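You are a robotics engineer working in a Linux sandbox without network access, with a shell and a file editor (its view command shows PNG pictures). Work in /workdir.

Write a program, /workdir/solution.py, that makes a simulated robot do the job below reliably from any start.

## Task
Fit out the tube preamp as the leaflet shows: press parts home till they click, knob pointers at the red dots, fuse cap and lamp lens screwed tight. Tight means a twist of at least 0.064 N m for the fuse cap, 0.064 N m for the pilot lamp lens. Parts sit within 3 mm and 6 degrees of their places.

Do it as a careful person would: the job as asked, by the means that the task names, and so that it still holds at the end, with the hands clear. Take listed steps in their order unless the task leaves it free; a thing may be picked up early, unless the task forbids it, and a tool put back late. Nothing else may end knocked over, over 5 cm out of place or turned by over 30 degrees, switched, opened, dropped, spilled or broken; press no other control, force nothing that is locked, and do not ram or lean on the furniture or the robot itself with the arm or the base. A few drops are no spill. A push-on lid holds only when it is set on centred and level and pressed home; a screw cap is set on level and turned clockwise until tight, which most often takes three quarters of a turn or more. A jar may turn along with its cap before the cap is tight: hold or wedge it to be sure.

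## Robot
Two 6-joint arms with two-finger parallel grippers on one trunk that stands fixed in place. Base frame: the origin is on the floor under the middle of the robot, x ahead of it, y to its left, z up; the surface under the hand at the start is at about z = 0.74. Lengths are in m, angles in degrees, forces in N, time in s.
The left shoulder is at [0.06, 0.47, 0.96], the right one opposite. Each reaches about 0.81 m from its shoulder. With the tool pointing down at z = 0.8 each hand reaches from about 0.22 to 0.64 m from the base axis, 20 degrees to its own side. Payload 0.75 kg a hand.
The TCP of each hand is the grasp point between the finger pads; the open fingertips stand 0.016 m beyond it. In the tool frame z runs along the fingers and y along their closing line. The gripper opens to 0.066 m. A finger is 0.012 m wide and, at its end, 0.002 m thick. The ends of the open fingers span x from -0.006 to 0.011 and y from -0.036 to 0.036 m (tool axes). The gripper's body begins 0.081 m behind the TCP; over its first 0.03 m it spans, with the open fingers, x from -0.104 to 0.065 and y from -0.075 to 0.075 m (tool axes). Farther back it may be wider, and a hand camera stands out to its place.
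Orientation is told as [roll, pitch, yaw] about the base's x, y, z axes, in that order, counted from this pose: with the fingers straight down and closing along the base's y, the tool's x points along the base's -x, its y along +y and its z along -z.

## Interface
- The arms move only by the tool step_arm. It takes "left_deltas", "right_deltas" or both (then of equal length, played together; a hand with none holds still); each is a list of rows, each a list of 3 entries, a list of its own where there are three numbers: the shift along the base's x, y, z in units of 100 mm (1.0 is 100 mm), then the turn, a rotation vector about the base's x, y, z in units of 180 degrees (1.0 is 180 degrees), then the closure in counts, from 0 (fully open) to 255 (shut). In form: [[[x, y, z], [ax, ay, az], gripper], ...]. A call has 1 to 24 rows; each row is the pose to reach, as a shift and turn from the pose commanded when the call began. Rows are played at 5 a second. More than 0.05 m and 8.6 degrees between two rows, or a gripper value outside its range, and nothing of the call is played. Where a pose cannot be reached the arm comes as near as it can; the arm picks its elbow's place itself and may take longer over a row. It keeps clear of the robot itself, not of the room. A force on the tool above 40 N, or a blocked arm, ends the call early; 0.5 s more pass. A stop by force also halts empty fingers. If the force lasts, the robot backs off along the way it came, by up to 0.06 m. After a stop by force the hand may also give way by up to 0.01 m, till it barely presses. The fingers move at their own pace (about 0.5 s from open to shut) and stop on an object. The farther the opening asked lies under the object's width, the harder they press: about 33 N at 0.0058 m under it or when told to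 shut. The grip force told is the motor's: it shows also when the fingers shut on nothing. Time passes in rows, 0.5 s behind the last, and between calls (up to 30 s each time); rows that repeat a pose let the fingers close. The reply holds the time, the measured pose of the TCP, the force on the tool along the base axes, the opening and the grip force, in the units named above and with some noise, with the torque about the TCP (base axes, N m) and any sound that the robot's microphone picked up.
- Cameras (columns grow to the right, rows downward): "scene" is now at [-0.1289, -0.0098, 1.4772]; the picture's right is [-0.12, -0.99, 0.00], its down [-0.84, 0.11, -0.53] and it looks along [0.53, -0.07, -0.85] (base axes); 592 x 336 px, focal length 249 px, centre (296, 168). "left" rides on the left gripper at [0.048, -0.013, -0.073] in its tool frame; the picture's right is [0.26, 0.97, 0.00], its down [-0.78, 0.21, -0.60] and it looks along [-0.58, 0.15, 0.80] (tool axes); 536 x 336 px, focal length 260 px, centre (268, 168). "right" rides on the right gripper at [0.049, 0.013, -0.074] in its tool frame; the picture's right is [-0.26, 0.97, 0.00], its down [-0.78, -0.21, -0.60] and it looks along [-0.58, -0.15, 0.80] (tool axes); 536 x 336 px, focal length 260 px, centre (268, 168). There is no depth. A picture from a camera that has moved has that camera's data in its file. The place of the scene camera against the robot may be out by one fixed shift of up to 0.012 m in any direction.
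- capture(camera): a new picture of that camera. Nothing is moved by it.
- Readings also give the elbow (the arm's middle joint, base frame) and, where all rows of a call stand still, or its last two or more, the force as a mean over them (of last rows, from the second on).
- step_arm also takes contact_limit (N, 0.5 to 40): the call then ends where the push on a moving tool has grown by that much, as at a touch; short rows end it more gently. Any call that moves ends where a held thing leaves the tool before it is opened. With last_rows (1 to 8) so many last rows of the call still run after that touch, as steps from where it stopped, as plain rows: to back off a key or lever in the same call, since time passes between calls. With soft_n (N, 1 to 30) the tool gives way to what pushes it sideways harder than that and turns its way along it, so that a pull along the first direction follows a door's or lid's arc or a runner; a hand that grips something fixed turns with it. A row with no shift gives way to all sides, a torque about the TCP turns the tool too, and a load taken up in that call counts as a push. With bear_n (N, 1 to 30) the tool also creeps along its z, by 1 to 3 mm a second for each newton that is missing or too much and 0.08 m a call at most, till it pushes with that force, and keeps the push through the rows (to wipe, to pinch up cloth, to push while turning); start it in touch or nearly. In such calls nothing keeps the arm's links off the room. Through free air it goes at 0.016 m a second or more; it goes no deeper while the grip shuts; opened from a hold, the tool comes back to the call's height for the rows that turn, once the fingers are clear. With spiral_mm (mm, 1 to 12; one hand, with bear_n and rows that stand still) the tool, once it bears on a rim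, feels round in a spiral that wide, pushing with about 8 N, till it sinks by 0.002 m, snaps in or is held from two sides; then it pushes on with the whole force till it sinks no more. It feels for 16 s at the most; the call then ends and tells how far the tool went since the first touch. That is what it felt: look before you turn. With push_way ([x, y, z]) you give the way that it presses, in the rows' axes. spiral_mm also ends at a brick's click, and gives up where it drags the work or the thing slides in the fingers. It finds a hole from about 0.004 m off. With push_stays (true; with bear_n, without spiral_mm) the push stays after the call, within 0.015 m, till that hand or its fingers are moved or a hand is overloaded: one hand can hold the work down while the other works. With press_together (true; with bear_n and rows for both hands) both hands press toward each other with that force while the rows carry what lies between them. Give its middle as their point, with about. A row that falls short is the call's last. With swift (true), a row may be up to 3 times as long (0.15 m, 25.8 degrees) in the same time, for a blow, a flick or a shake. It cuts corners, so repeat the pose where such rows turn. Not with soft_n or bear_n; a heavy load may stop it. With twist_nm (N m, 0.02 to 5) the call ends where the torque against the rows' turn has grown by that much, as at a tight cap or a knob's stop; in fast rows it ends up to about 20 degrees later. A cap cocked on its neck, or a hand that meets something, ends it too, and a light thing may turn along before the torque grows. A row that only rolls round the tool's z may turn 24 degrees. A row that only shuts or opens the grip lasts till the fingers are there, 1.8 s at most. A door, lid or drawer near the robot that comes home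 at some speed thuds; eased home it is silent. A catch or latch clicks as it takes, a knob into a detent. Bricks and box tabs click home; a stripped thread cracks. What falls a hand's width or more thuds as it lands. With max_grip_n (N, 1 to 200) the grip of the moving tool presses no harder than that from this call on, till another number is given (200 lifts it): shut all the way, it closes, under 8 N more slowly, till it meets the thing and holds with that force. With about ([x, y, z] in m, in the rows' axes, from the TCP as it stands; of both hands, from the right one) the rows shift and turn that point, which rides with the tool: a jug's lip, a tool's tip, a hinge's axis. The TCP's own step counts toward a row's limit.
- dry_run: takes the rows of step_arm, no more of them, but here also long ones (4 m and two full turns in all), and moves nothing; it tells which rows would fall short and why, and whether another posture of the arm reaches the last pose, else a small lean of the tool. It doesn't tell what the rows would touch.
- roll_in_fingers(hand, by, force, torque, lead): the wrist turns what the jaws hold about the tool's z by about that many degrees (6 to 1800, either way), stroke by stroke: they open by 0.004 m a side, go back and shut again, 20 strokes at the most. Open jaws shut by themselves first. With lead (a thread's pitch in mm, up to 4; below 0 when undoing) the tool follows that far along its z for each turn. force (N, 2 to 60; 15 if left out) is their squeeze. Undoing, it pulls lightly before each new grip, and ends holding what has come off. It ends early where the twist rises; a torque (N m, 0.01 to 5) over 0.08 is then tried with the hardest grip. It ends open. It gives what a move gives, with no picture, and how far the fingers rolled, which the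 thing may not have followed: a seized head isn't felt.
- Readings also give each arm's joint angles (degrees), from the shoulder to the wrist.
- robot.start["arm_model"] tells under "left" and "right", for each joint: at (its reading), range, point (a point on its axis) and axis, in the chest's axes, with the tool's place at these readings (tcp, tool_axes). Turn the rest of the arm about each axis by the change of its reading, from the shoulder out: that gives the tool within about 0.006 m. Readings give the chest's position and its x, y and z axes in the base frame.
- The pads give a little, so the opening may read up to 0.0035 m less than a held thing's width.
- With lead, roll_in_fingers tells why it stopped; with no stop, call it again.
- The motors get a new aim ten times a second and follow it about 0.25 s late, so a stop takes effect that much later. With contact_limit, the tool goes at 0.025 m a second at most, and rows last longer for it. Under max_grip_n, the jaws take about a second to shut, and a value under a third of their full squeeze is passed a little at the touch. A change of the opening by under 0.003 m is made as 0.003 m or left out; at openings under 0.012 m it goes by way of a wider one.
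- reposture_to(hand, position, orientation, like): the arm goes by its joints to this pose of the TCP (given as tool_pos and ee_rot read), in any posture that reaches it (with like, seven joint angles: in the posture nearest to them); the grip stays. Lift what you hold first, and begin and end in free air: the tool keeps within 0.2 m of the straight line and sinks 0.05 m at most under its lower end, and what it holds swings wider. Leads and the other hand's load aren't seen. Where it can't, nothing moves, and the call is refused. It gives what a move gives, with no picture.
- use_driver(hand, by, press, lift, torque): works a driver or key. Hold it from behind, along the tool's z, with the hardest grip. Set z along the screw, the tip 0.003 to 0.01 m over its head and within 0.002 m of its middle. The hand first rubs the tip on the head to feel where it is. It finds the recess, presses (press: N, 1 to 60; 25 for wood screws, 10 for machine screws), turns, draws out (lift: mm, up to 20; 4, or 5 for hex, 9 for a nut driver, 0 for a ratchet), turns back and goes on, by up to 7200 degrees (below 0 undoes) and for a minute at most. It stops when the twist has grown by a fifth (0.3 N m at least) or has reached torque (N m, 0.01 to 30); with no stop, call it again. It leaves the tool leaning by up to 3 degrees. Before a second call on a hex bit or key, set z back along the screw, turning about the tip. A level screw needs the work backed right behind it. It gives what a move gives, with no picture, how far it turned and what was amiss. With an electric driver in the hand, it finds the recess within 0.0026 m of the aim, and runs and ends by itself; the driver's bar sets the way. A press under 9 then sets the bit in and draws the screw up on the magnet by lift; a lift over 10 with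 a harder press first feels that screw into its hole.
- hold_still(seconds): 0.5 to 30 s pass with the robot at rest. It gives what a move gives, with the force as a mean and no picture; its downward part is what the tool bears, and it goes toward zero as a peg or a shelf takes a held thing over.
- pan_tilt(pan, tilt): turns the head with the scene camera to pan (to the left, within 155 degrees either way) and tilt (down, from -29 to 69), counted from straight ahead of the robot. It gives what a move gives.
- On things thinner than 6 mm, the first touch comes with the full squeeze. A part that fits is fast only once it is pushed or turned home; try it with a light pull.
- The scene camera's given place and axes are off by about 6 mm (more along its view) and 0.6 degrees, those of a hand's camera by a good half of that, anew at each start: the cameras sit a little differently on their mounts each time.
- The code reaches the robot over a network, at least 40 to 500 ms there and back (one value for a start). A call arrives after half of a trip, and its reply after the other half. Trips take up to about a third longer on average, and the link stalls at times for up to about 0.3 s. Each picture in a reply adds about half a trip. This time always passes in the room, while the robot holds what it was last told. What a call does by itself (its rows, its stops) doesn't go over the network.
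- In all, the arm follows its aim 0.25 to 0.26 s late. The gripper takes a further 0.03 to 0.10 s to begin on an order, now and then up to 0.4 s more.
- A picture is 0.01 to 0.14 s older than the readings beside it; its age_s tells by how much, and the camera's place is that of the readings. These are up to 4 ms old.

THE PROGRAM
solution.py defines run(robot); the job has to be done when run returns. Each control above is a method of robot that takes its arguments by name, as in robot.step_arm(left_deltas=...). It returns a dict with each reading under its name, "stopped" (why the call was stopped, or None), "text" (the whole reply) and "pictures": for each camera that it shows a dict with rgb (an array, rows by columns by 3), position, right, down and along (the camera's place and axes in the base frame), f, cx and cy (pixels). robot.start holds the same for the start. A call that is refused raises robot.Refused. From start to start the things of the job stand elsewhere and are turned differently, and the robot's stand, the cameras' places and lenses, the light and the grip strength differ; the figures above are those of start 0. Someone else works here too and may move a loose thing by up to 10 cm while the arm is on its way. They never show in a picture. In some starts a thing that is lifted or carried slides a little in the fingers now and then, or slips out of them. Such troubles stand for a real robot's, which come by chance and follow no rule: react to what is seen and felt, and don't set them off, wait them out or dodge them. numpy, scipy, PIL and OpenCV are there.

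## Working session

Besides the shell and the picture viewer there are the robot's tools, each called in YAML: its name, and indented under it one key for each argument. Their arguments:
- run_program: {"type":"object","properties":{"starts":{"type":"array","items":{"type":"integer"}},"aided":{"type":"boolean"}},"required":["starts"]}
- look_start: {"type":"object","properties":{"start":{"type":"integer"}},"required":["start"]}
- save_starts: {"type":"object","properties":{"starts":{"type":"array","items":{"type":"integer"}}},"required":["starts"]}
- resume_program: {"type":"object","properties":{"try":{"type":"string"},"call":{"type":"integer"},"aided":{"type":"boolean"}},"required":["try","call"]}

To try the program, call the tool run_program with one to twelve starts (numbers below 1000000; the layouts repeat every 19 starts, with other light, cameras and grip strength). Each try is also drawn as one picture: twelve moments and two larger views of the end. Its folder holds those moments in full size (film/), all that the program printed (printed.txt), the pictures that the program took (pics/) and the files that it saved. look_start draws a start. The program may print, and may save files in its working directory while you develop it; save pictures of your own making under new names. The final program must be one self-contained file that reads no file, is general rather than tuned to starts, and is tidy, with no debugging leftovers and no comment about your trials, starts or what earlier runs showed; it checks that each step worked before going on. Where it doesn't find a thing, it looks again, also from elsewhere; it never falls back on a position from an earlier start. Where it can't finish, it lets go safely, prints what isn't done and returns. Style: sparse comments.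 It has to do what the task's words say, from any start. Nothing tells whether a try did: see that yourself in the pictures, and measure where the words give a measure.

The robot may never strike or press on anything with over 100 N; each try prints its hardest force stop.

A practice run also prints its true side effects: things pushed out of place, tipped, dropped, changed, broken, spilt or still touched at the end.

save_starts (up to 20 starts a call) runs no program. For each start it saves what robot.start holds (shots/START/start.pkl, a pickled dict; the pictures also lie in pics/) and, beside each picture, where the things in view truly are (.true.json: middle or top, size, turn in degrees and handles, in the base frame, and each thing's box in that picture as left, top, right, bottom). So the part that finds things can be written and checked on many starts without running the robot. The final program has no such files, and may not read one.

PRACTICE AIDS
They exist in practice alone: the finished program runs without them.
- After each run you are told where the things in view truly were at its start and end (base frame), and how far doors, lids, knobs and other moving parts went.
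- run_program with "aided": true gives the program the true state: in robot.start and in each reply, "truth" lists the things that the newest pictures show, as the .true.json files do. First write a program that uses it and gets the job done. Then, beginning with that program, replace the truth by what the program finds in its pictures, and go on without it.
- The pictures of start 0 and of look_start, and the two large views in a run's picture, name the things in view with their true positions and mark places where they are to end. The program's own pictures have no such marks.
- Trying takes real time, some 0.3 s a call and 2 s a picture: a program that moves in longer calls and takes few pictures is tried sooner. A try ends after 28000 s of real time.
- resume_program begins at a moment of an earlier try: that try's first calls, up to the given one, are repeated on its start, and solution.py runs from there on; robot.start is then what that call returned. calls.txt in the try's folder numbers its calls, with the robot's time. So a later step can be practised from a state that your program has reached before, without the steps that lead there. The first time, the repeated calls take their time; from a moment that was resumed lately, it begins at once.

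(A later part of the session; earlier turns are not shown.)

```bash
cd /workdir && cat src/g_job.py | sed -n 1,330p
```

```text
# ---------------------------------------------------------------- the job

# Views of loose parts: the point looked at, from the middle of their area, and its distance in mm, then rise and turn.
STOCK_VIEWS = [((0, 0, -30), 280, 57, 0), ((10, -25, -30), 270, 54, 40), ((10, -15, -30), 270, 54, -40),
               ((120, -5, -20), 240, 48, 0)]
AREAS = MM * np.array([(0, 270, 0), (-180, 110, 0), (-110, 380, 0)])
MOST_SEARCHES = 28
RELAYS = MM * np.array([(-185, y) for y in (-50, 0, -100, 50, -150)])
# Aims of the tries at a seat, away from the shoulder: this is where sight and arm are least sure.
OUTWARD = MM * np.array([-0.3, -1.3, 0.6, -0.6, -2.3, 1.4, -1.3, -0.3])
TURNING_GRIP, TIGHT = 25, 0.11     # the twist asked for, and what friction may add to its reading


class Job(Cell):
    """Fits the parts one by one, and looks at the outcome of each step."""

    def __init__(self, robot):
        super().__init__(robot)
        self.parts, self.losses, self.arm, self.setbacks = [], np.zeros((0, 3)), self.left, 0
        self.load = self.held = self.imprint = self.lost = None
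        self.bias, self.dropped, self.searches = np.eye(4), False, 0
        self.first_shots, self.compared = {}, {}

    def others(self, part):
        return [other for other in self.parts if other is not part]

    def missing(self, kind):
        return kind.count - sum(part.kind is kind for part in self.parts)

    def nearest_arms(self, point):
        return sorted(self.arms, key=lambda arm: arm.distance(point))

    @property
    def tool(self):
        return self.bias @ self.arm.tool

    @property
    def foot(self):
        return (self.tool @ self.held)[:3, 3]

    # ------------------------------------------------------------ moving

    def use(self, arm):
        if arm is not self.arm:
            self.travel(self.rest_pose(self.arm))
            self.arm = arm

    def travel(self, goal):
        """Up, across and down to a tool pose, just high enough to clear everything."""
        arm = self.arm
        if arm.astray:
            arm.rise(0.02)
        points = hand_points(max(arm.opening, arm.width))
        if self.load:
            points = np.r_[points, apply(self.held, part_points(self.load.kind))]
        for height in np.arange(min(arm.tool[2, 3], goal[2, 3], 0.2), 0.21, 8 * MM):
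            up = arm.straight(arm.q, arm.lifted(arm.tool, height), 20 * MM)
            across = arm.curve(up[-1], arm.lifted(goal, height))
            swept = np.array([apply(arm.at(q), points) for q in np.linspace(up[-1], across[-1], 3 * len(across))])
            if min(clearance(swept, self.others(self.load)).min(), swept[..., 2].min() - RACK) > 13 * MM:
                break
        down = arm.straight(across[-1], goal, 15 * MM) if height > goal[2, 3] else []
        self.bias = np.eye(4)
        arrived = arm.follow(up + across + down)
        if self.load:
            self.check_load()
        if not arrived or norm((arm.tool - goal)[:3, 3]) > 0.025:
            arm.astray = True
            raise Mishap('the arm met something on its way')

    def sink(self, goal, point, beyond=None):
        """Comes down onto a tool pose, with the error that the marks last showed taken off."""
        self.arm.sink(inv(self.bias) @ goal, point, beyond)

    def back_off(self, part):
        """Lifts the open fingers clear of the part between them."""
        tips = apply(self.tool, [0, 0, 0.017])[2]
        self.arm.rise(max(part.pose[2, 3] + part.kind.height + 0.016 - tips, 0.015))

    # ------------------------------------------------------------ looking

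    def look(self):
        """A picture whose camera pose is corrected by the marks that it shows."""
        shot = self.arm.look()
        camera = correct_camera(shot)
        if camera is not None:
            self.bias = camera @ inv(shot.camera)
        shot.camera = self.bias @ shot.camera
        return shot

    def view(self, target, distance, rise, turn):
        """Looks at a point, from farther off than asked where the hand would have no room."""
        arm, hand = self.arm, hand_points(OPEN)
        heading = arm.heading(target) + turn
        R = leaning(heading, 57 - rise)
        for away in distance + np.arange(0, 0.15, 0.015):
            goal = arm.lifted(pose(R, target - away * leaning(heading, 90 - rise)[:, 2] - R @ arm.mount[:3, 3]), 0)
            if clearance(apply(goal, hand), self.parts) > 12 * MM:
                break
        arm.opening = OPEN
        self.travel(goal)
        return self.look()

    def take_stock(self, arm, middle, hard_to_see=None):
        """Looks at the area round a point from several sides, and notes the loose parts that stand there."""
        self.use(arm)
        tag('stock')  #dev
        shots = [self.view(middle + MM * np.array(target) * [1, arm.sign, 1], distance * MM, rise, turn)
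                 for target, distance, rise, turn in STOCK_VIEWS]
        self.note_stock(shots, middle + MM * np.array([30, 20 * arm.sign, 0]), hard_to_see)
        return shots

    def free_ground(self, spots, level):
        """Those of the spots where a loose part could be at that level, within reach."""
        near = np.minimum(*[arm.distance(spots) for arm in self.arms]) < 0.79
        spots = spots[near & self.arm.off_trunk(spots) & (over_chassis(spots) == (level >= PLATE))] + UP * level
        return spots[clearance(spots[:, None] + UP * 0.01, self.parts) > 8 * MM] if len(spots) else spots

    def distrust(self, T):
        """How much clearer a part has to show at a place where others have been lost."""
        return 0.03 * sum(norm(T[:3, 3] - self.losses) < 0.012)

    def note_stock(self, shots, middle, hard_to_see):
        self.parts = [part for part in self.parts if part.seated or norm((part.pose[:3, 3] - middle)[:2]) > 0.15
                      or likeness(shots, part.looks, shifted(part.pose, grid(3 * MM, MM)), 1.2).max() > 0.25]
        sure = [part.kind for part in self.parts if part.likeness > 0.5]
        wanted, found = {kind: kind.count - sure.count(kind) for kind in KINDS}, []
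        for level in (TABLE, MAT, HOLES, PLATE):
            poses = shifted(np.eye(4), self.free_ground(middle + grid(0.18, 3 * MM), level))
            found += [(score - 0.04 * (level != (HOLES if kind in PINNED else MAT)), kind, T)
                      for kind in KINDS if wanted[kind] and len(poses)
                      for score, T in search(shots, kind, poses, wanted[kind] + 1)]
        for score, kind, T in sorted(found, key=lambda entry: -entry[0]):
            needed = (0.27 if kind is hard_to_see else 0.34) + self.distrust(T)
            if score < needed or clearance(apply(T, [UP * 0.01]), self.parts) < 0.7 * kind.radius:
                continue
            if not self.missing(kind):
                weakest = min((part for part in self.parts if part.kind is kind), key=lambda part: part.likeness)
                if score < weakest.likeness + 0.05:
                    continue
                self.parts.remove(weakest)
                say('replaced', weakest.pose[:3, 3] / MM)  #dev
            for shot in shots:
                T = with_pointer(shot, kind, T)
            self.parts.append(Part(kind, T, score))
            say('found %.2f' % score, kind.name, T[:3, 3] / MM)  #dev

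    def look_around(self):
        self.survey()
        for arm in self.arms:
            self.first_shots[arm] = self.take_stock(arm, AREAS[0] * [1, arm.sign, 1])

    def seek(self, kind):
        """Looks for missing parts: where one was lost, beside the chassis, and farther off."""
        lost, self.lost, self.compared = self.lost, None, {}
        arms = [self.arm, self.other(self.arm)] if lost is None else self.nearest_arms(lost)
        places = [(arm, area * [1, arm.sign, 1], area[1] == AREAS[0, 1]) for area in AREAS for arm in arms]
        if lost is not None:
            over_stock = self.dropped and norm((lost - places[0][1])[:2]) < 0.17
            places.insert(int(over_stock), (arms[0], lost * [1, 1, 0], False))
            if self.dropped and over_chassis(lost):
                self.examine(kind, np.r_[lost[:2], kind.height / 2])
        rounds = [(None, self.dropped), (kind, False)] + [(None, True)] * (not self.dropped)
        for (hard_to_see, fallen_too), (arm, middle, as_at_first) in product(rounds, places):
            if not self.missing(kind) or self.searches >= MOST_SEARCHES:
                break
            known, self.searches = list(self.parts), self.searches + 1
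            shots = self.take_stock(arm, middle, hard_to_see)
            if as_at_first:
                self.compared[arm] = list(map(Shot.compare, shots, self.first_shots[arm]))
            if fallen_too:
                self.seek_fallen(kind, shots, middle, known, not as_at_first)

    def changed(self, points, unseen):
        """Which of the points look other than they did at the start. Those out of sight count as unseen says."""
        votes, views = np.zeros((2, len(points)))
        for shot in sum(self.compared.values(), []):
            uv = shot.project(points)
            rays = unit(shot.camera[:3, 3] - points)[:, None] * np.arange(0.01, 0.13, 0.015)[:, None]
            seen = shot.shows(uv) & (clearance(points[:, None] + rays, self.parts) > 0)
            votes, views = votes + seen * shot.sample(uv, shot.fresh, cv2.INTER_NEAREST), views + seen
        return np.where(views > 0, votes > 0.6 * views, unseen)

    def seek_fallen(self, kind, shots, middle, known, unseen):
        """Goes near to whatever could be a part that has fallen, even if it seemed to stand."""
        places = [part.pose for part in self.parts if part.kind is kind and part not in known]
        self.parts = [part for part in self.parts if part.kind is not kind or part in known]
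        spots = np.concatenate([self.free_ground(middle + grid(0.21, 6 * MM), z) for z in (TABLE, MAT, RACK, PLATE)])
        fallen = search_fallen(shots, kind, spots[self.changed(spots + UP * kind.radius, unseen)], 6)
        places += [T for score, T in fallen if score > 0.25 and self.changed((T @ kind.middle)[None, :3, 3], unseen)]
        places = oracle(self, kind, places, fallen)  #dev
        seen = []
        for point in (apply(T, UP * kind.height / 2) for T in places):
            if self.missing(kind) and all(norm(point - other) > 0.025 for other in seen):
                seen.append(point)
                self.examine(kind, point)

    def examine(self, kind, point, supposed=None):
        """Looks at a point from near by, and notes the part that stands or lies there in place of a supposed one."""
        self.use(self.nearest_arms(point)[0])
        tag('examine')  #dev
        shots = [self.view(point, 0.18, rise, turn) for rise, turn in ((70, 0), (55, 55), (55, -55))]
        self.parts = self.others(supposed)
        spots = np.concatenate([self.free_ground(point * [1, 1, 0] + grid(0.021, 3 * MM), z) for z in LEVELS])
        spots = spots[np.abs(spots[:, 2] - point[2]) < kind.height]
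        standing = search(shots, kind, shifted(np.eye(4), spots), 1) if len(spots) else []
        fits = [(score + 0.04, T) for score, T in standing] + search_fallen(shots, kind, spots, 2)
        for score, T in sorted(fits, key=lambda fit: -fit[0]):
            middle = apply(T, [UP * kind.height / 2])
            say('examined %.2f' % score, middle[0] / MM, 'h%.0f l%.0f' % bearings(T), truth_of(self, kind, T))  #dev
            if kind is FUSE and T[2, 2] < 0:
                T = T @ kind.flip
            possible = clearance(middle, self.parts) > 4 * MM and (upright(T) or self.changed(middle, True))
            if possible and score > 0.33 + self.distrust(T):
                T = pose(None, T[:3, 3]) if upright(T) else T
                return self.parts.append(Part(kind, with_pointer(shots[0], kind, T), score))

    def lose(self, part, why):
        self.parts.remove(part)
        self.lost = self.foot if self.load else part.pose[:3, 3]
        self.losses = np.r_[self.losses, [self.lost]]
        self.dropped, self.load = self.dropped or bool(self.load) or bool(over_chassis(self.lost)), None
        raise Mishap(f'the {part.kind.name} {why}')

    def locate(self, part, span, earlier=()):
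        """Looks at a part from near by, within a span round where it was. Gives the picture."""
        shot, kind, looks = self.look(), part.kind, part.looks

        def refine(T):
            shift, share = fit_outline([*earlier, shot], looks.shape, T, 2 * MM, (6, 4, 3, 2))
            shift[2] = max(shift[2], TABLE - MM - T[2, 3])
            T = with_pointer(shot, kind, pose(None, shift) @ T)
            return share + likeness([shot], looks, T[None], 1.5)[0] - 8 * norm((T - part.pose)[:3, 3]), T

        rough = search([shot], looks, shifted(part.pose, grid(span, 1.5 * MM)), 1)
        merit, T = max(map(refine, [part.pose] + [T for _, T in rough]), key=lambda fit: fit[0])
        say('locate %.2f' % merit, (T - part.pose)[:3, 3] / MM, 'yaw %.0f' % yaw_of(T), truth_of(self, kind, T))  #dev
        if merit < (0.66 if upright(T) else 0.5):
            self.lose(part, 'is no longer where it was')
        part.pose, part.likeness = T, 1.0
        return shot

    def see_load(self, touched=False):
        """Finds how the held part lies in the fingers now."""
        self.check_load()
        shot, part = self.look(), self.load
        pad = self.tool @ pose(None, PAD)
        held = self.imprint.track(shot, pad, pose(None, -PAD) @ self.held, touched)
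        part.pose = with_pointer(shot, part.kind, pad @ held)
        say('load %.2f %.2f' % REC['fit'], 'moved', unscrew(held @ inv(pose(None, -PAD) @ self.held))[[0, 2, 4]] / [MM, MM, DEG], 'tilt %.0f' % tilt_of(part.pose), 'yaw %.0f' % yaw_of(part.pose), 'bias', (self.tool - self.arm.tool)[:3, 3] / MM, truth_of(self, part.kind, part.pose))  #dev
        self.held, self.imprint = inv(self.tool) @ part.pose, Imprint(shot, part.kind, part.pose)

    def check_load(self):
        if self.arm.width < 0.5 * self.load.kind.width:
            self.lose(self.load, 'has left the fingers')

    def inspect(self, part, seat):
        """Looks at a part that has been let go of in its seat, and gives its pose against the seat."""
        kind = part.kind
        poses = shifted(seat.pose, MM * np.mgrid[-1.5:1.6:0.5, -1.5:1.6:0.5, -1:8.1:0.75].reshape(3, -1).T)
        for turn in (None, 0, 35):
            shot = self.look() if turn is None else self.view(apply(seat.pose, UP * kind.height / 2), 0.17, 57, turn)
            total, seen = outline_scores(shot, kind.bare, poses, 1.0)
            scores = total / (seen + 2)
            T = poses[scores.argmax()]
            shift, _ = fit_outline([shot], kind.bare, T, MM, (2, 1.5))
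            part.pose = with_pointer(shot, kind, pose(None, shift) @ T)
            say('inspect %.2f' % scores.max(), (part.pose - seat.pose)[:3, 3] / MM, 'yaw %.1f' % yaw_of(part.pose), truth_of(self, kind, part.pose))  #dev
            if scores.max() > 0.3:
                return inv(seat.pose) @ part.pose
        self.lose(part, 'has not stayed in its seat')

    # ------------------------------------------------------------ taking and putting

    def take(self, move):
        """Grips a part and lifts it. False if it stands too far from where the grasp was planned."""
        arm, part, grasp = move.arm, move.part, move.grasp
        kind, planned = part.kind, part.pose
        self.use(arm)
        say('move' if move.goal[2, 3] > RACK else 'relay', describe((grasp, move.put)))  #dev

        def aim():
            return pose(None, (part.pose - planned)[:3, 3]) @ grasp

        arm.opening = kind.width + GAP
        tag('pre')  #dev
        height = max(0.045, kind.height - kind.grip + 0.024)
        back = height * max(0, tilt_of(grasp) - 16) / 32 * unit(grasp[:3, 2] * [1, 1, 0])
        self.travel(pose(None, -back) @ arm.above(grasp, PAD, height))
        first = self.locate(part, 21 * MM)
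        tag('at')  #dev
        for attempt in range(4):
            if norm((part.pose - planned)[:3, 3]) > 7 * MM or norm(rotvec(part.pose @ inv(planned))) > 20 * DEG:
                return False
            self.sink(aim(), PAD)
            shot = self.locate(part, 9 * MM, [first])
            error = apply(self.tool, PAD) - apply(aim(), PAD)
            say('grasp error', error / MM)  #dev
            if max(norm(error[:2]), abs(error[2] + 0.5 * MM)) < (2.7 + 0.4 * attempt) * MM:
                break
            arm.rise(0.022)
        else:
            return False
        tag('shut')  #dev
        self.imprint = Imprint(shot, kind, part.pose)
        if not self.shut(part, 200):
            self.lose(part, 'was not between the fingers')
        self.load, self.held = part, inv(self.tool) @ part.pose
        axis = self.held[:3, 2]
        self.held[:3, :3] = turn_between(axis, unit(axis * [1, 0, 1])) @ self.held[:3, :3]
        self.held[1, 3] = 0
        self.see_load()
        tag('lift')  #dev
        arm.line(raised(arm.tool, 0.02), 4 * MM, free=False)
        self.check_load()
        return True

    def shut(self, part, force):
        """Closes the fingers on a part, and opens them again if it is not there."""
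        arm = self.arm
        arm.send([], 0, max_grip_n=force)
        say('width %.1f' % (arm.width / MM))  #dev
        found = abs(arm.width - part.kind.width) < 4 * MM
        if not found:
            arm.let_go(max(arm.width + GAP / 2, part.kind.width + GAP))
        return found

    def holding(self, goal, put):
```

```bash
cd /workdir && cat src/g_job.py | sed -n 330,620p
```

```text
    def holding(self, goal, put):
        """The tool pose that has the load at a goal. A part without a key is turned as suits the planned tool pose."""
        keyed = self.load.kind in KEYED and goal[2, 3] > RACK
        return goal @ pose(rot(UP * DEG * (0 if keyed else yaw_of(inv(goal) @ put @ self.held)))) @ inv(self.held)

    def carry(self, goal, put, height):
        tag('high')  #dev
        self.travel(self.arm.above(self.holding(goal, put), self.held[:3, 3], height))
        self.see_load()

    def lower(self, goal, put, beyond):
        tag('down')  #dev
        self.sink(self.holding(goal, put), self.held[:3, 3], beyond)
        say('lowered', (self.foot - goal[:3, 3]) / MM, 'tilt %.1f' % tilt_of(self.tool @ self.held), 'F', self.arm.force)  #dev
        self.check_load()

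    def release(self):
        self.arm.let_go(self.load.kind.width + GAP)
        self.load = None

    def set_down(self, goal, put):
        part = self.load
        self.carry(goal, put, 0.018)
        self.lower(goal, put, 4 * MM)
        R = (self.tool @ self.held)[:3, :3]
        part.pose = pose(turn_between(R[:, 2], goal[:3, 2]) @ R, np.r_[self.foot[:2], goal[2, 3]])
        self.release()
        self.back_off(part)

    def free_spots(self, part):
        return [spot for spot in RELAYS if clearance(np.array([[*spot, TABLE + 0.01]]), self.others(part)) > 0.04]

    def put_aside(self):
        """Puts the load on the table in front of the chassis, standing if the grip allows it."""
        arm, kind, lean = self.arm, self.load.kind, tilt_of(self.held)
        arm.rise(0.02)
        goals = []
        for aside, spot in product((0, -25, 25, -50, 50), self.free_spots(self.load)):
            heading = arm.heading(spot) + aside
            if lean < 55:
                goals.append((pose(None, (*spot, TABLE)), pose(leaning(heading, max(lean, 5)))))
            else:
                goals += [(lying(kind, spot, heading + turn), pose(leaning(heading, 0))) for turn in (0, 180)]
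        self.set_down(*max(goals, key=lambda goal: arm.at_ease(self.holding(*goal), 12)))

    def stand_up(self, part):
        """Stands a fallen part in front of the chassis. If it lies badly for that, it is first laid down there."""
        spots = [(spot + [0.02, 0], self.nearest_arms(np.r_[spot, TABLE])[0]) for spot in self.free_spots(part)]
        standing = [pose(rot(UP * turn * DEG), (*spot, TABLE)) for spot, _ in spots for turn in range(0, 360, 20)]
        across = [lying(part.kind, spot, arm.heading(spot) - 95 * arm.sign) for spot, arm in spots]
        for goals, arm in product((standing, across), self.nearest_arms(part.pose[:3, 3])):
            move = plan_righting(arm, part, goals, self.others(part), self.setbacks)
            if move:
                if self.take(move):
                    self.set_down(move.goal, move.put)
                    self.lost, self.compared = apply(part.pose, UP * part.kind.height / 2), {}
                    self.examine(part.kind, self.lost, part)
                return
        self.lose(part, 'lies where no hand can take it')

    def relay(self, loose):
        """Puts one of the parts on the table in front of the chassis, where both arms reach it."""
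        for part, turn, rank in product(loose, sorted(range(-160, 181, 20), key=abs), range(2)):
            arm = self.nearest_arms(part.pose[:3, 3])[rank]
            moves = [plan_move(arm, part, pose(rot(UP * turn * DEG), (*spot, TABLE)), self.others(part), self.setbacks)
                     for spot in self.free_spots(part)]
            if any(moves):
                move = max(filter(None, moves), key=lambda move: move.merit - 20 * abs(move.goal[1, 3] - RELAYS[0, 1]))
                if self.take(move):
                    self.set_down(move.goal, move.put)
                return
        self.lose(loose[0], 'stands where no hand can take it')

    # ------------------------------------------------------------ fitting

    def latched(self):
        return self.arm.heard.count('snap') > self.arm.heard.count('pop')

    def enter(self, seat, put):
        """Brings the load into its seat far enough to be let go of. True if it went straight in."""
        arm, kind = self.arm, seat.kind
        rim, clear = seat.at(seat.rim), seat.entry + 14 * MM
        outward = leaning(arm.heading(rim[:3, 3]), 90)[:, 2] * (0.5 if kind is FUSE else 1)
        self.carry(rim, put, clear - seat.rim)
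        for attempt, shift in enumerate(np.tile(OUTWARD, 3 if kind is FUSE else 1)):
            self.lower(pose(None, shift * outward) @ rim, put, seat.rim - seat.led)
            blocked = self.foot[2] > seat.caught and kind is not FUSE
            if blocked:
                arm.push(3, self.foot)
                say('nudged', (self.foot - seat.pose[:3, 3]) / MM, 'F', arm.force)  #dev
            feel = blocked and self.foot[2] > seat.caught and attempt % 4 == 3
            if feel:
                arm.bear(6)
            if self.foot[2] < seat.caught or feel or self.latched():
                self.see_load(True)
                say('entered', (self.foot - seat.pose[:3, 3]) / MM, 'F', arm.force)  #dev
                depth, aside = seat.caught - self.foot[2], norm((self.foot - seat.pose[:3, 3])[:2])
                if self.latched() or (depth > 0 and aside < 2 * MM + depth / 2):
                    return tilt_of(self.tool @ self.held) < 4 and not (feel or (kind in KNOBS and (blocked or attempt)))
            tag('high')  #dev
            arm.rise(clear - self.foot[2])
            self.see_load(True)
        raise Mishap(f'the {kind.name} does not go in')

    def push_until_click(self, point, forces):
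        for force in forces:
            if self.latched() or not self.arm.push(force, point):
                break
            say('push', force, self.tool[:3, 3] / MM, self.arm.force)  #dev

    def press_home(self, part, seat):
        """Presses on the top of a part with the fingertips until it clicks."""
        arm, kind = self.arm, seat.kind
        top = seat.pose[:3, 3] + UP * (kind.height - 6.5 * MM * (kind is TUBE))
        headings = arm.heading(top) + np.arange(-60, 61, 15)
        poses = [pose(leaning(heading, tilt), top) @ pose(None, (-5 * MM * (tilt > 0), 0, -16.5 * MM))
                 for tilt in TILTS for heading in headings]
        merit = merits(poses, 12 * MM, [other for other in self.parts if norm((other.pose - seat.pose)[:2, 3]) > 0.01])
        merit -= (0.2 * TILTS[:, None] + 0.04 * np.abs(headings - arm.heading(top))).ravel()
        goal = next((poses[k] for k in np.argsort(-merit) if arm.at_ease(poses[k], 16)), poses[-1])
        tips = apply(inv(goal), top)
        tag('press')  #dev
        say('goal', describe([goal]))  #dev
        arm.opening = 0 if kind is FUSE else 12 * MM
        self.travel(arm.above(goal, tips, 0.028))
        self.look()
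        self.sink(raised(goal, 2 * MM), tips, 3 * MM)
        say('touch', (apply(self.tool, tips) - top) / MM, arm.force)  #dev
        self.push_until_click(top, (5,) if kind is FUSE else (8, 14, 20, 25, 30))
        say('pressed', (apply(self.tool, tips) - top) / MM, arm.force)  #dev
        arm.rise(0.03)
        arm.send([], kind.width + GAP)
        tag('after')  #dev

    def aim_pointer(self, part, seat):
        """Turns a knob that stands on its shaft, between the open fingers, toward the red dot."""
        arm, middle = self.arm, pose(None, seat.pose[:3, 3])
        tag('point')  #dev
        for _ in range(3):
            between_pads = norm(apply(self.tool, PAD) - apply(part.pose, UP * part.kind.grip)) < 6 * MM
            if abs(yaw_of(part.pose)) < 2 or not between_pads:
                return
            if self.shut(part, 200):
                off = yaw_of(with_pointer(self.look(), part.kind, part.pose))
                say('off %.1f' % off)  #dev
                arm.line(middle @ pose(rot(-UP * off * DEG)) @ inv(middle) @ arm.tool, free=False)
                arm.let_go(part.kind.width + GAP)
            self.inspect(part, seat)

    def twist(self, seat, heading, tilt, turn, lift):
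        """Turns the hand about the axis of a seat, from a heading on. Gives the clockwise twist at the end."""
        arm, q, path = self.arm, self.arm.q, []
        for angle in np.linspace(0, turn, int(abs(turn) / 8.05) + 2)[1:]:
            q = arm.must_solve(inv(self.bias) @ raised(stroke_pose(seat, heading + angle, tilt), lift), q)
            path.append(q)
        arm.follow(path, False)
        return -arm.torque @ self.tool[:3, 2]

    def screw_tight(self, part, seat):
        """Turns a part clockwise until it is down and the fingers slip on it at more than the twist asked for."""
        arm, kind, twists, placed = self.arm, seat.kind, [], False
        heading, tilt = plan_stroke(arm, seat, self.others(part))
        start = stroke_pose(seat, heading, tilt)
        tag('screw')  #dev
        say('heading %.0f tilt %d' % (heading, tilt))  #dev
        for stroke in range(28):
            error = apply(self.tool, PAD) - apply(start, PAD)
            if arm.astray or not placed or norm(error[:2]) > 3.5 * MM or abs(error[2]) > 4 * MM:
                self.back_off(part)
                arm.opening = kind.width + GAP
                self.travel(arm.above(start, PAD, 0.028))
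                self.look()
                self.sink(start, PAD)
            say('start', error / MM, (apply(self.tool, PAD) - apply(start, PAD)) / MM)  #dev
            if not self.shut(part, TURNING_GRIP if stroke < 15 else 200):
                if not placed and stroke:
                    self.lose(part, 'has not stayed in its seat')
                placed = False
                continue
            placed = True
            twists.append(sum(self.twist(seat, heading - turn, tilt, -STROKE / 3, -2 * MM)
                              for turn in np.arange(0, STROKE, STROKE / 3) if not arm.astray) / 3 * (not arm.astray))
            say('stroke %.0f' % (100 * twists[-1]), 'F', arm.force, 'w %.1f' % (arm.width / MM))  #dev
            arm.let_go(kind.width + GAP)
            tight = len(twists) > 3 and sum(twist > TIGHT for twist in twists[-3:]) >= 2
            if tight and self.inspect(part, seat)[2, 3] < 1.8 * MM:
                return
            if not arm.astray:
                self.twist(seat, heading - STROKE, tilt, STROKE, MM)
        raise Trouble(f'the {kind.name} does not come tight')

    def home(self, part, seat):
        return part.pose[2, 3] < seat.pose[2, 3] + 2.5 * MM if part.kind is FUSE else self.latched()

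    def fasten(self, part, seat):
        """Presses or screws home a part that stands in its seat, and checks that it is."""
        kind = part.kind
        if kind in SCREWED:
            self.screw_tight(part, seat)
            self.back_off(part)
        else:
            if self.inspect(part, seat)[2, 3] > 5 * MM and kind is SHIELD:
                raise Mishap(f'the {kind.name} has caught on the rim of its socket')
            if kind in KNOBS and not self.latched():
                self.aim_pointer(part, seat)
            self.back_off(part)
            for again in range(3):
                if not self.home(part, seat) and not (again and 'pop' in self.arm.heard):
                    self.press_home(part, seat)
                    self.inspect(part, seat)
            if not self.home(part, seat):
                raise Mishap(f'the {kind.name} does not go home')
            if kind in KNOBS and abs(yaw_of(part.pose)) > 4.5:
                raise Mishap(f'the {kind.name} points past its dot')
        part.pose, part.seated = seat.pose, True
        say('DONE')  #dev

    def plan(self, seat, loose):
        """A move that takes one of the parts straight to the seat, or None."""
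        steepest = 48 if seat.kind is RECTIFIER else 28
        moves = (plan_move(arm, part, seat.at(seat.led), self.others(part), self.setbacks, steepest)
                 for part in loose for arm in self.nearest_arms(seat.pose[:3, 3]))
        return next(filter(None, moves), None)

    def bring(self, seat):
        """One try at getting a part into the seat. Gives it, or None if it was only moved or found elsewhere."""
        kind = seat.kind
        if self.missing(kind):
            self.seek(kind)
        loose = sorted((part for part in self.parts if part.kind is kind and not part.seated),
                       key=lambda part: min(arm.distance(part.pose[:3, 3]) for arm in self.arms))
        if not loose:
            raise Trouble(f'no {kind.name} was found for {seat.name}')
        for part in loose:
            if not upright(part.pose):
                return self.stand_up(part)
        inside = [part for part in loose if norm((part.pose - seat.pose)[:2, 3]) < 5 * MM]
        if inside and kind in SCREWED:
            self.use(self.nearest_arms(seat.pose[:3, 3])[0])
            return inside[0]
        if kind is SHIELD and any(part.kind is TUBE and not part.seated for part in self.parts):
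            return self.relay(inside) if inside else self.fit(SEATS[SEATS.index(seat) - len(VALVES)])
        move = self.plan(seat, inside or loose)
        if not move:
            return self.relay(inside or loose)
        if not self.take(move):
            return None
        move.arm.heard = ''
        if self.enter(seat, move.put) and kind in KNOBS + PINNED:
            self.push_until_click(self.foot, (8, 14, 19))
        self.release()
        tag('after')  #dev
        move.part.pose = raised(seat.pose, 2.5 * MM * (kind in SCREWED))
        return move.part

    def fit(self, seat):
        kind, self.setbacks, self.dropped, self.searches = seat.kind, 0, False, 0
        for _ in range(14):
            step(seat)  #dev
            try:
                part = self.bring(seat)
                if part:
                    return self.fasten(part, seat)
            except (Mishap, ValueError, self.robot.Refused) as why:
                print(f'{seat.name}: {why}')
                self.setbacks += 1
                self.note_loosened(seat)
                self.free_hand()
        raise Trouble(f'no {kind.name} could be fitted at {seat.name}')

    def note_loosened(self, seat):
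        """A pop that no click has made up for means that the tube under a shield has to be fitted again."""
        if seat.kind is SHIELD and 'pop' in self.arm.heard and not self.latched():
            for part in self.parts:
                part.seated &= norm((part.pose - seat.pose)[:2, 3]) > MM

    def free_hand(self):
        """Sets down whatever is held, and lifts the hand."""
        for _ in range(3):
            try:
                return self.put_aside() if self.load else self.arm.rise(0.04)
            except Mishap as why:
                print(why)
        raise Trouble('the hand could not be freed')

    def park(self):
        if self.load:
            self.free_hand()
        self.arm.opening = max(self.arm.opening, 0.03)
        self.travel(self.rest_pose(self.arm))
```

```bash
cd /workdir && cat src/a_base.py src/d_arm.py
```

```text
"""Fits out the tube preamp with two arms, guided by the hand cameras."""
from collections import namedtuple
from copy import copy
from functools import cache
from itertools import combinations, count, permutations, product

import cv2
import numpy as np
from scipy.spatial.transform import Rotation

MM = 0.001
DEG = np.pi / 180
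UP = np.array([0.0, 0.0, 1.0])
TOOL_DOWN = np.diag([-1.0, 1.0, -1.0])
# Heights that a part can stand at, from the top plate of the chassis; HOLES are those of the rack.
LEVELS = TABLE, MAT, HOLES, RACK, PLATE, SOCKETS = MM * np.array([-62, -50, -43, -36, 0, 8])


class Trouble(Exception):
    """The job cannot go on."""


class Mishap(Trouble):
    """A step went wrong and can be tried again."""


# ---------------------------------------------------------------- geometry

def pose(R=None, p=(0, 0, 0)):
    T = np.eye(4)
    if R is not None:
        T[:3, :3] = R
    T[:3, 3] = p
    return T


def inv(T):
    return pose(T[:3, :3].T, -T[:3, :3].T @ T[:3, 3])


def rot(v):
    return cv2.Rodrigues(np.asarray(v, float))[0]


def rotvec(R):
    return Rotation.from_matrix(R[:3, :3]).as_rotvec()


def screw(v):
    return pose(rot(v[3:6]), v[:3])


def screws(V):
    T = np.tile(np.eye(4), (len(V), 1, 1))
    T[:, :3, :3], T[:, :3, 3] = Rotation.from_rotvec(V[:, 3:]).as_matrix(), V[:, :3]
    return T


def unscrew(T):
    return np.r_[T[:3, 3], rotvec(T)]


def apply(T, X):
    return np.asarray(X) @ T[:3, :3].T + T[:3, 3]


def norm(v):
    return np.linalg.norm(v, axis=-1)


def unit(v):
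    return v / np.maximum(norm(v), 1e-12)[..., None]


def raised(T, dz):
    return pose(T[:3, :3], T[:3, 3] + UP * dz)


def leaning(heading, tilt, roll=0.0):
    """Tool axes with the fingers leaning from straight down toward a heading (degrees)."""
    return Rotation.from_euler('ZYZ', [heading, -tilt, roll], degrees=True).as_matrix() @ TOOL_DOWN


def blend(A, B, t):
    return pose(rot(t * rotvec(B @ inv(A))) @ A[:3, :3], A[:3, 3] + t * (B[:3, 3] - A[:3, 3]))


def turn_between(a, b):
    axis = np.cross(a, b)
    return rot(unit(axis) * np.arctan2(norm(axis), a @ b))


def adjust(misfit, doubt, x=None, soft=1.0, rounds=8):
    """Robust least squares for x, which is expected within doubt of zero. Gives x and its information."""
    doubt = np.asarray(doubt, float)
    u = np.zeros(len(doubt)) if x is None else x / doubt
    for _ in range(rounds):
        error = misfit(u * doubt)
        J = np.array([misfit((u + step) * doubt) - error for step in 1e-4 * np.eye(len(u))]).T / 1e-4
        weighted = J.T / (1 + (error / soft) ** 2)
        information = weighted @ J + np.eye(len(u))
        step = np.linalg.solve(information, -weighted @ error - u)
        u = u + step
        if step @ information @ step < 0.01:
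            break
    return u * doubt, information / np.outer(doubt, doubt)


class Chain:
    """Kinematics of one arm."""
    JOINTS = [0, 1, 3, 4, 5, 6]

    def __init__(self, start, side):
        model = start['arm_model'][side]
        chest = pose(np.array(start['chest axes']).T, start['chest position'])
        self.zero = np.radians(model['at'])[self.JOINTS]
        self.limits = np.radians(model['range'])[self.JOINTS] + [DEG, -DEG]
        self.limits[2, 0] = 20 * DEG
        self.points = apply(chest, np.array(model['point'])[self.JOINTS])
        self.axes = unit(np.array(model['axis'])[self.JOINTS] @ chest[:3, :3].T)
        axes = Rotation.from_matrix(np.array(model['tool_axes']).T).as_matrix()
        self.tool = chest @ pose(axes, model['tcp'])

    def forward(self, q, jacobian=False):
        T, points, axes = np.eye(4), [], []
        for point, axis, angle in zip(self.points, self.axes, q - self.zero):
            points.append(T[:3, :3] @ point + T[:3, 3])
            axes.append(T[:3, :3] @ axis)
            R = rot(axis * angle)
            T = T @ pose(R, point - R @ point)
        T = T @ self.tool
        if not jacobian:
            return T
        return T, np.vstack([np.cross(axes, T[:3, 3] - np.array(points)).T, np.array(axes).T])

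    def inverse(self, goal, q, limited=True):
        for _ in range(40):
            T, J = self.forward(q, True)
            error = np.r_[goal[:3, 3] - T[:3, 3], rotvec(goal @ inv(T))]
            if np.abs(error).max() < 2e-6:
                return q
            step = np.linalg.solve(J.T @ J + 1e-6 * np.eye(6), J.T @ error)
            q = q + step * min(1.0, 0.35 / np.abs(step).max())
            if limited:
                q = np.clip(q, *self.limits.T)
        return None


# ---------------------------------------------------------------- arms

OPEN = 0.066
SHOULDER, ELBOW = np.arange(6) == 1, np.arange(6) == 2
PLAY = np.radians([0.14, 0.8, 0.34, 0.08, 0.13, 0.10])     # half the friction band of each joint
SAG = np.radians([0, -1.2, -0.32, 0, -0.14, 0])            # the middle of that band
SAG_RANGE = np.radians([0.15, 0.35, 0.45, 0.35, 0.35, 0.35])
STIFFNESS = np.array([135.0, 230.0, 230.0, 30.0, 80.0, 16.0])
# Three cross-sections of a finger from its pad's middle line, a little on the large side.
FINGER = MM * np.array([[(6.5, 0, 17.5), (6.5, 3, 17.5), (-6.5, 3, 17.5), (-6.5, 0, 17.5)],
                        [(14, 0, -20), (15, 19, -20), (-15, 19, -20), (-14, 0, -20)],
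                        [(21, 0, -42), (28, 42, -42), (-26, 35, -50), (-22, 0, -50)]])
FINGER_EDGES = MM * np.array([((-3, 0, 16.5), (3, 0, 16.5)), ((-20.4, 3.9, -30), (-5.55, 0, 14)),
                              ((5.5, 2.15, 14), (10.85, 11.1, -10))])
# Gripper body, camera and motor as boxes in the tool frame.
BODY = MM * np.array([((-32, -78, -110), (32, 78, -58)), ((32, -35, -95), (70, 35, -60)),
                      ((-104, -25, -145), (-32, 25, -95))])
PAD = MM * np.array([0, 0, 8])


def hand_points(opening):
    """Points on the outside of the hand, in the tool frame."""
    loops = np.concatenate([np.linspace(a, b, 6) for a, b in zip(FINGER, FINGER[1:])])
    finger = np.concatenate([loops + t * (np.roll(loops, 1, 1) - loops) for t in (0, 0.33, 0.67)]).reshape(-1, 3)
    points = [(finger + [0, opening / 2, 0]) * [1, side, 1] for side in (-1, 1)]
    for low, high in BODY:
        box = np.stack(np.meshgrid(*[np.linspace(a, b, int((b - a) / 0.014) + 2) for a, b in zip(low, high)]), -1)
        points += [face.reshape(-1, 3) for face in (box[0], box[-1], box[:, 0], box[:, -1], box[:, :, -1])]
    return np.concatenate(points)


class Arm:
    """One arm. Poses are in the chassis frame, and the joints' friction is led by the command."""

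    def __init__(self, robot, side, chassis):
        self.robot, self.side, self.chassis = robot, side, chassis
        self.sign = 1 if side == 'left' else -1
        self.chain = Chain(robot.start, side)
        self.offsets, self.drag = np.zeros(6), np.zeros(6)
        self.trim = SAG
        self.opening, self.fixes, self.heard, self.astray = OPEN, [], '', False
        self.note(robot.start)
        self.aim = self.q
        self.told_mount = inv(self.chain.forward(self.q)) @ camera_pose(robot.start['pictures'][side])
        self.mount = self.given_mount = self.told_mount
        self.jaw, self.looks = np.eye(4), 1

    def note(self, reply):
        def reading(name):
            return np.array(reply[f'{self.side}_{name}'])

        axes = Rotation.from_euler('xyz', reading('ee_rot'), degrees=True).as_matrix() @ TOOL_DOWN
        joints = np.radians(reading('joint angles'))[Chain.JOINTS]
        finer = self.chain.inverse(pose(axes, reading('tool_pos')), joints, limited=False)
        self.q = joints if finer is None else finer
        self.force = reading('contact_force')  #dev
        self.width, self.torque = float(reading('width')), reading('torque')
        self.stopped = bool(reply.get('stopped')) or 'out of reach' in reply['text']
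        self.heard += str(reply.get('heard', ''))

    def at(self, q):
        return inv(self.chassis) @ self.chain.forward(q + self.offsets) @ self.jaw

    @property
    def tool(self):
        return self.at(self.q)

    def heading(self, point):
        """Direction from the shoulder to a point, in degrees."""
        way = point[:2] - apply(inv(self.chassis), self.chain.points[0])[:2]
        return np.arctan2(way[1], way[0]) / DEG

    def distance(self, point):
        return norm(apply(self.chassis, point) - self.chain.points[0])

    def off_trunk(self, points):
        return norm(apply(self.chassis, points)[..., :2]) > 0.225

    def solve(self, goal, near=None):
        if near is None:
            heading = self.heading(goal[:3, 3])
            twist = rotvec(leaning(heading, 0).T @ goal[:3, :3])[2] / DEG
            near = np.radians([-self.sign * heading, 20, 80, 0, 60, -self.sign * twist])
        q = self.chain.inverse(self.chassis @ goal @ inv(self.jaw), near + self.offsets)
        return None if q is None else q - self.offsets

    def reaches(self, goal, spare=8):
        q = self.solve(goal)
        return q is not None and q[2] > self.chain.limits[2, 0] + spare * DEG

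    def at_ease(self, goal, spare):
        """Whether the arm reaches a pose with its wrist well bent, so that no joint has to spin round."""
        if not self.reaches(goal, spare):
            return False
        roll, bend = self.solve(goal)[3:5] / DEG
        return abs(roll) < 55 and bend > 15

    def send(self, aims, then=None, **options):
        """Plays joint aims as rows. With then, three more rows bring the fingers to that opening."""
        steps = [(aim, self.opening) for aim in aims]
        if then is not None:
            self.opening = min(then, OPEN)
            steps += [(aims[-1] if aims else self.aim, self.opening)] * 3
        for first in range(0, len(steps), 24):
            origin, rows = self.chain.forward(self.aim), []
            for aim, opening in steps[first:first + 24]:
                T = self.chain.forward(aim)
                rows.append([((T - origin)[:3, 3] * 10).tolist(), (rotvec(T @ inv(origin)) / np.pi).tolist(),
                             round(255 * (1 - opening / OPEN))])
            self.note(self.robot.step_arm(**{self.side + '_deltas': rows}, **options))
            self.aim = self.q if self.stopped else aim
            self.astray |= self.stopped or 'bear_n' in options
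            if self.stopped:
                return False
        return True

    def bridge(self, aims):
        """The aims, with as many between them as the limits on a row ask for."""
        rows = [self.aim]
        for aim in aims:
            for parts in count(1):
                between = np.linspace(rows[-1], aim, parts + 1)
                poses = [self.chain.forward(q) for q in between]
                if all(norm((B - A)[:3, 3]) < 0.047 and norm(rotvec(B @ inv(A))) < 8.1 * DEG
                       for A, B in zip(poses, poses[1:])):
                    break
            rows += list(between[1:])
        return rows[1:]

    def follow(self, path, free=True, still=False):
        """Goes through the joint readings of the path. Joints that are to be still rest within their friction."""
        moving = np.logical_not(still)
        aims, q, turned_at, rest = [], self.q, self.q, self.q + self.trim
        for target in path:
            drag = moving * np.where(np.abs(target - q) > 0.02 * DEG, np.sign(target - q), self.drag)
            turned_at, self.drag, q = np.where(drag == self.drag, turned_at, q), drag, target
            aims.append(np.where(moving, target + self.trim + PLAY * self.drag, rest))
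        done = self.send(self.bridge(aims))
        if done and free:
            short = q - self.q
            telling = moving & (((self.q - turned_at) * self.drag > 0.1 * DEG) | (short * self.drag > 0))
            self.trim = SAG + np.clip(self.trim - SAG + 0.2 * short * telling, -SAG_RANGE, SAG_RANGE)
        return done

    def must_solve(self, goal, near=None):
        q = self.solve(goal, near)
        if q is None:
            raise Mishap(f'a place is out of reach for the {self.side} arm')
        return q

    def straight(self, q, goal, stride):
        """Path along a line that slows down at its end."""
        start, path = self.at(q), []
        length = max(norm((goal - start)[:3, 3]), 0.12 * norm(rotvec(goal @ inv(start))))
        steps = list(np.linspace(0, 1, int(length / stride) + 2)[1:-1])
        if min(length, stride) > 5 * MM:
            steps.append(1 - 0.25 / (len(steps) + 1))
        for t in steps:
            between = self.solve(blend(start, goal, t), q)
            if between is not None:
                q = between
                path.append(q)
        return path + [self.must_solve(goal, q)]

    def curve(self, q, goal):
        """Quick path by the joints that slows down at its end."""
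        target = self.must_solve(goal)
        rows = max(norm((goal - self.at(q))[:3, 3]) / 0.035, np.abs(target - q).max() / (7 * DEG))
        path = list(np.linspace(q, target, int(rows) + 2))
        return path[1:-1] + [target + (path[-2] - target) * t for t in (0.4, 0.1, 0.0)]

    def line(self, goal, stride=15 * MM, free=True):
        return self.follow(self.straight(self.q, goal, stride), free)

    def swing(self, goal):
        return self.follow(self.curve(self.q, goal))

    def lifted(self, T, height):
        """The pose raised to a height, and drawn toward the shoulder as far as the reach asks for."""
        T = raised(T, max(0.0, height - T[2, 3]))
        for _ in range(30):
            if self.reaches(T, 9):
                break
            T = pose(None, -4 * MM * leaning(self.heading(T[:3, 3]), 90)[:, 2]) @ T
        return T

    def rise(self, by):
        """Straight up into free air, where the commanded pose is made known again if a push has changed it."""
        goal = self.lifted(self.tool, self.tool[2, 3] + by)
        for _ in range(4):
            self.line(goal, 7 * MM, free=not self.astray)
            if not self.astray:
                return
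            self.aim = self.q + self.trim + PLAY * self.drag
            if self.tool[2, 3] > goal[2, 3] - 8 * MM:
                break
        self.reset(self.lifted(goal, max(goal[2, 3], self.tool[2, 3]) + 5 * MM))

    def steer(self, q, goal, point):
        """Joint readings with the elbow as in q that put a point of the tool where the goal has it."""
        def misfit(v):
            T = self.at(q + v)
            return np.r_[(apply(T, point) - apply(goal, point)) / (0.1 * MM), rotvec(T @ inv(goal)) / (0.4 * DEG)]

        return q + adjust(misfit, np.where(ELBOW, 1e-5, 1), soft=1e9)[0]

    def above(self, goal, point, height):
        """The pose from which the hand can sink onto the goal with a still elbow."""
        return self.at(self.steer(self.must_solve(goal), raised(goal, height), point))

    def sink(self, goal, point, beyond=None):
        """Brings a point of the tool straight down to its place. The elbow stays still, for it moves in jerks.

        Where a touch is expected, the hand goes on beyond that place by the shoulder alone, so that it does not skid.
        """
        def gap(q):
            return (apply(self.at(q), point) - apply(goal, point))[2]

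        if norm(rotvec(self.at(self.steer(self.q, goal, point)) @ inv(goal))) > 2 * DEG:
            self.line(self.above(goal, point, gap(self.q)))
        free, target = beyond is None, self.steer(self.q, goal, point)
        lift = SHOULDER * DEG / (gap(target + SHOULDER * DEG) - gap(target))
        early, end = (4 * MM, -beyond) if beyond else (0, 0)
        over = raised(self.at(target + early * lift), -early)
        heights = np.linspace(gap(self.q), end, int(abs(gap(self.q) - end) / ((7 if free else 3) * MM)) + 2)[1:]
        path = [self.steer(self.q, raised(over, height), point) if height > early else target + height * lift
                for height in heights]
        return self.follow(path, free, ELBOW)

    def reset(self, goal):
        """Joint move of the robot's own, which also makes the commanded pose known."""
        target = self.must_solve(goal)
        self.drag, self.astray = np.sign(target - self.q), False
        self.aim = target + self.trim + PLAY * self.drag
        T = self.chain.forward(self.aim)
        angles = Rotation.from_matrix(T[:3, :3] @ TOOL_DOWN).as_euler('xyz', degrees=True)
        try:
            self.note(self.robot.reposture_to(hand=self.side, position=T[:3, 3].tolist(), orientation=angles.tolist(),
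                                              like=np.degrees(np.insert(self.aim, 2, 0)).tolist()))
        except self.robot.Refused:
            self.aim = self.q + self.trim

    def let_go(self, opening):
        """Takes the push off, then opens the fingers."""
        self.drag = np.zeros(6)
        self.send(self.bridge(list(np.linspace(self.aim, self.q + self.trim, 4)[1:])), opening)

    def bear(self, force):
        """Feels for the hole under the held part and pushes it in."""
        self.send([self.aim] * 2, bear_n=force, push_way=[0, 0, -1], spiral_mm=4)

    def push(self, force, point):
        """Presses straight down at a point, by as much as the soft joints yield to that force."""
        T, J = self.chain.forward(self.q + self.offsets, True)
        lever = apply(self.chassis, point) - T[:3, 3]
        lean = J.T @ np.r_[-force * UP, np.cross(lever, -force * UP)] / STIFFNESS
        aim = self.q + self.trim + lean + PLAY * np.sign(lean) * [0, 1, 1, 0, 1, 0]
        return self.send(self.bridge(list(np.linspace(self.aim, aim, 4)[1:]) + [aim]))

    def look(self):
        reply = self.robot.capture(camera=self.side)
        self.heard += str(reply.get('heard', ''))
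        REC['truth'] = reply.get('truth'); reply.get('heard') and say('   >> capture heard', reply['heard'])  #dev
        picture, self.looks = reply['pictures'][self.side], self.looks + 1
        told = camera_pose(picture)
        self.told_mount = blend(self.told_mount, inv(self.chain.forward(self.q)) @ told, 1 / self.looks)
        finer = self.chain.inverse(told @ inv(self.told_mount), self.q, limited=False)
        self.q = self.q if finer is None else finer
        shot = Shot(picture, self.tool @ self.mount)
        for side in (-1, 1) if self.width > 15 * MM else ():
            corners = (FINGER.reshape(-1, 3) + [0, self.width / 2, 0]) * [1, side, 1]
            outline = cv2.convexHull(np.int32(shot.project(corners, self.mount)))
            cv2.fillConvexPoly(shot.free, outline, 0.0)
        return shot

    def find_fingers(self, shots):
        """Moves the tool frame to the middle of the fingertips, as the camera shows them."""
        shot = shots[0]
        shot.rgb, shot.blurs, shot.camera = np.max([s.rgb for s in shots], 0), {}, self.mount
        shot.free = np.ones_like(shot.free)
        t = (np.arange(16).reshape(4, 4, 1) + 0.5) / 16
        runs = [((a + t * (b - a) + [0, OPEN / 2, 0]) * [1, side, 1], (0 * t + b - a) * [side, 1, side])
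                for side in (-1, 1) for a, b in FINGER_EDGES]
        points, tangents = map(np.concatenate, zip(*runs))

        def drawn(shift):
            uv = shot.project(points + shift)
            return uv, unit(shot.project(points + shift + 0.01 * tangents) - uv)[..., ::-1] * [1, -1]

        usual = np.array([2.6 * MM, 0, 0])
        shifts = usual + MM * np.mgrid[-6:6.1:1.5, -6:6.1:1.5, -9:9.1:1.5].reshape(3, -1).T
        uv, normal = drawn(shifts[:, None, None])
        light = np.log(shot.blurred(1.5).max(2) + 20)
        contrast = (shot.sample(uv + 3 * normal, light) - shot.sample(uv - 3 * normal, light)).mean(2)
        shift = shifts[np.abs(np.tanh(contrast).mean(1)).argmax()]
        for reach in (5, 3, 2):
            uv, normal = drawn(shift)
            offset, _ = nearest_edges(shot, uv, normal, reach)
            shift = usual + adjust(lambda v: (((drawn(usual + v)[0] - uv) * normal).sum(2).mean(1) - offset) / 0.5,
                                   [3 * MM] * 3, shift - usual)[0]
        self.jaw = pose(None, shift)
        self.mount, self.given_mount = inv(self.jaw) @ self.mount, inv(self.jaw) @ self.given_mount

    def keep_fix(self, camera, information):
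        """Stores where the marks show the camera to be at the present joint readings."""
        scatter = np.linalg.inv(information) + np.diag(np.repeat([0.3 * MM, 0.1 * DEG], 3) ** 2)
        self.fixes.append((self.q, camera, np.linalg.cholesky(np.linalg.inv(scatter)).T))


def calibrate(arms, rough):
    """Fits the joint offsets, the camera mounts and the chassis pose to all camera fixes."""
    prior = np.r_[[0.015, 0.015, 0.004, 0.05], ([0.06] * 6 + [0.004] * 3 + [0.008] * 3) * len(arms)]

    def adopt(v):
        chassis = pose(rot(UP * v[3]) @ rough[:3, :3], rough[:3, 3] + v[:3])
        for arm, own in zip(arms, v[4:].reshape(-1, 12)):
            arm.chassis, arm.offsets, arm.mount = chassis, own[:6], arm.given_mount @ screw(own[6:])

    def misfit(v):
        adopt(v)
        return np.concatenate([weight @ unscrew(inv(camera) @ arm.at(q) @ arm.mount)
                               for arm in arms for q, camera, weight in arm.fixes])

    v, _ = adjust(misfit, prior, soft=1000, rounds=3)
    v, _ = adjust(misfit, prior, v, soft=4)
    return np.sqrt(np.mean(misfit(v) ** 2))
```

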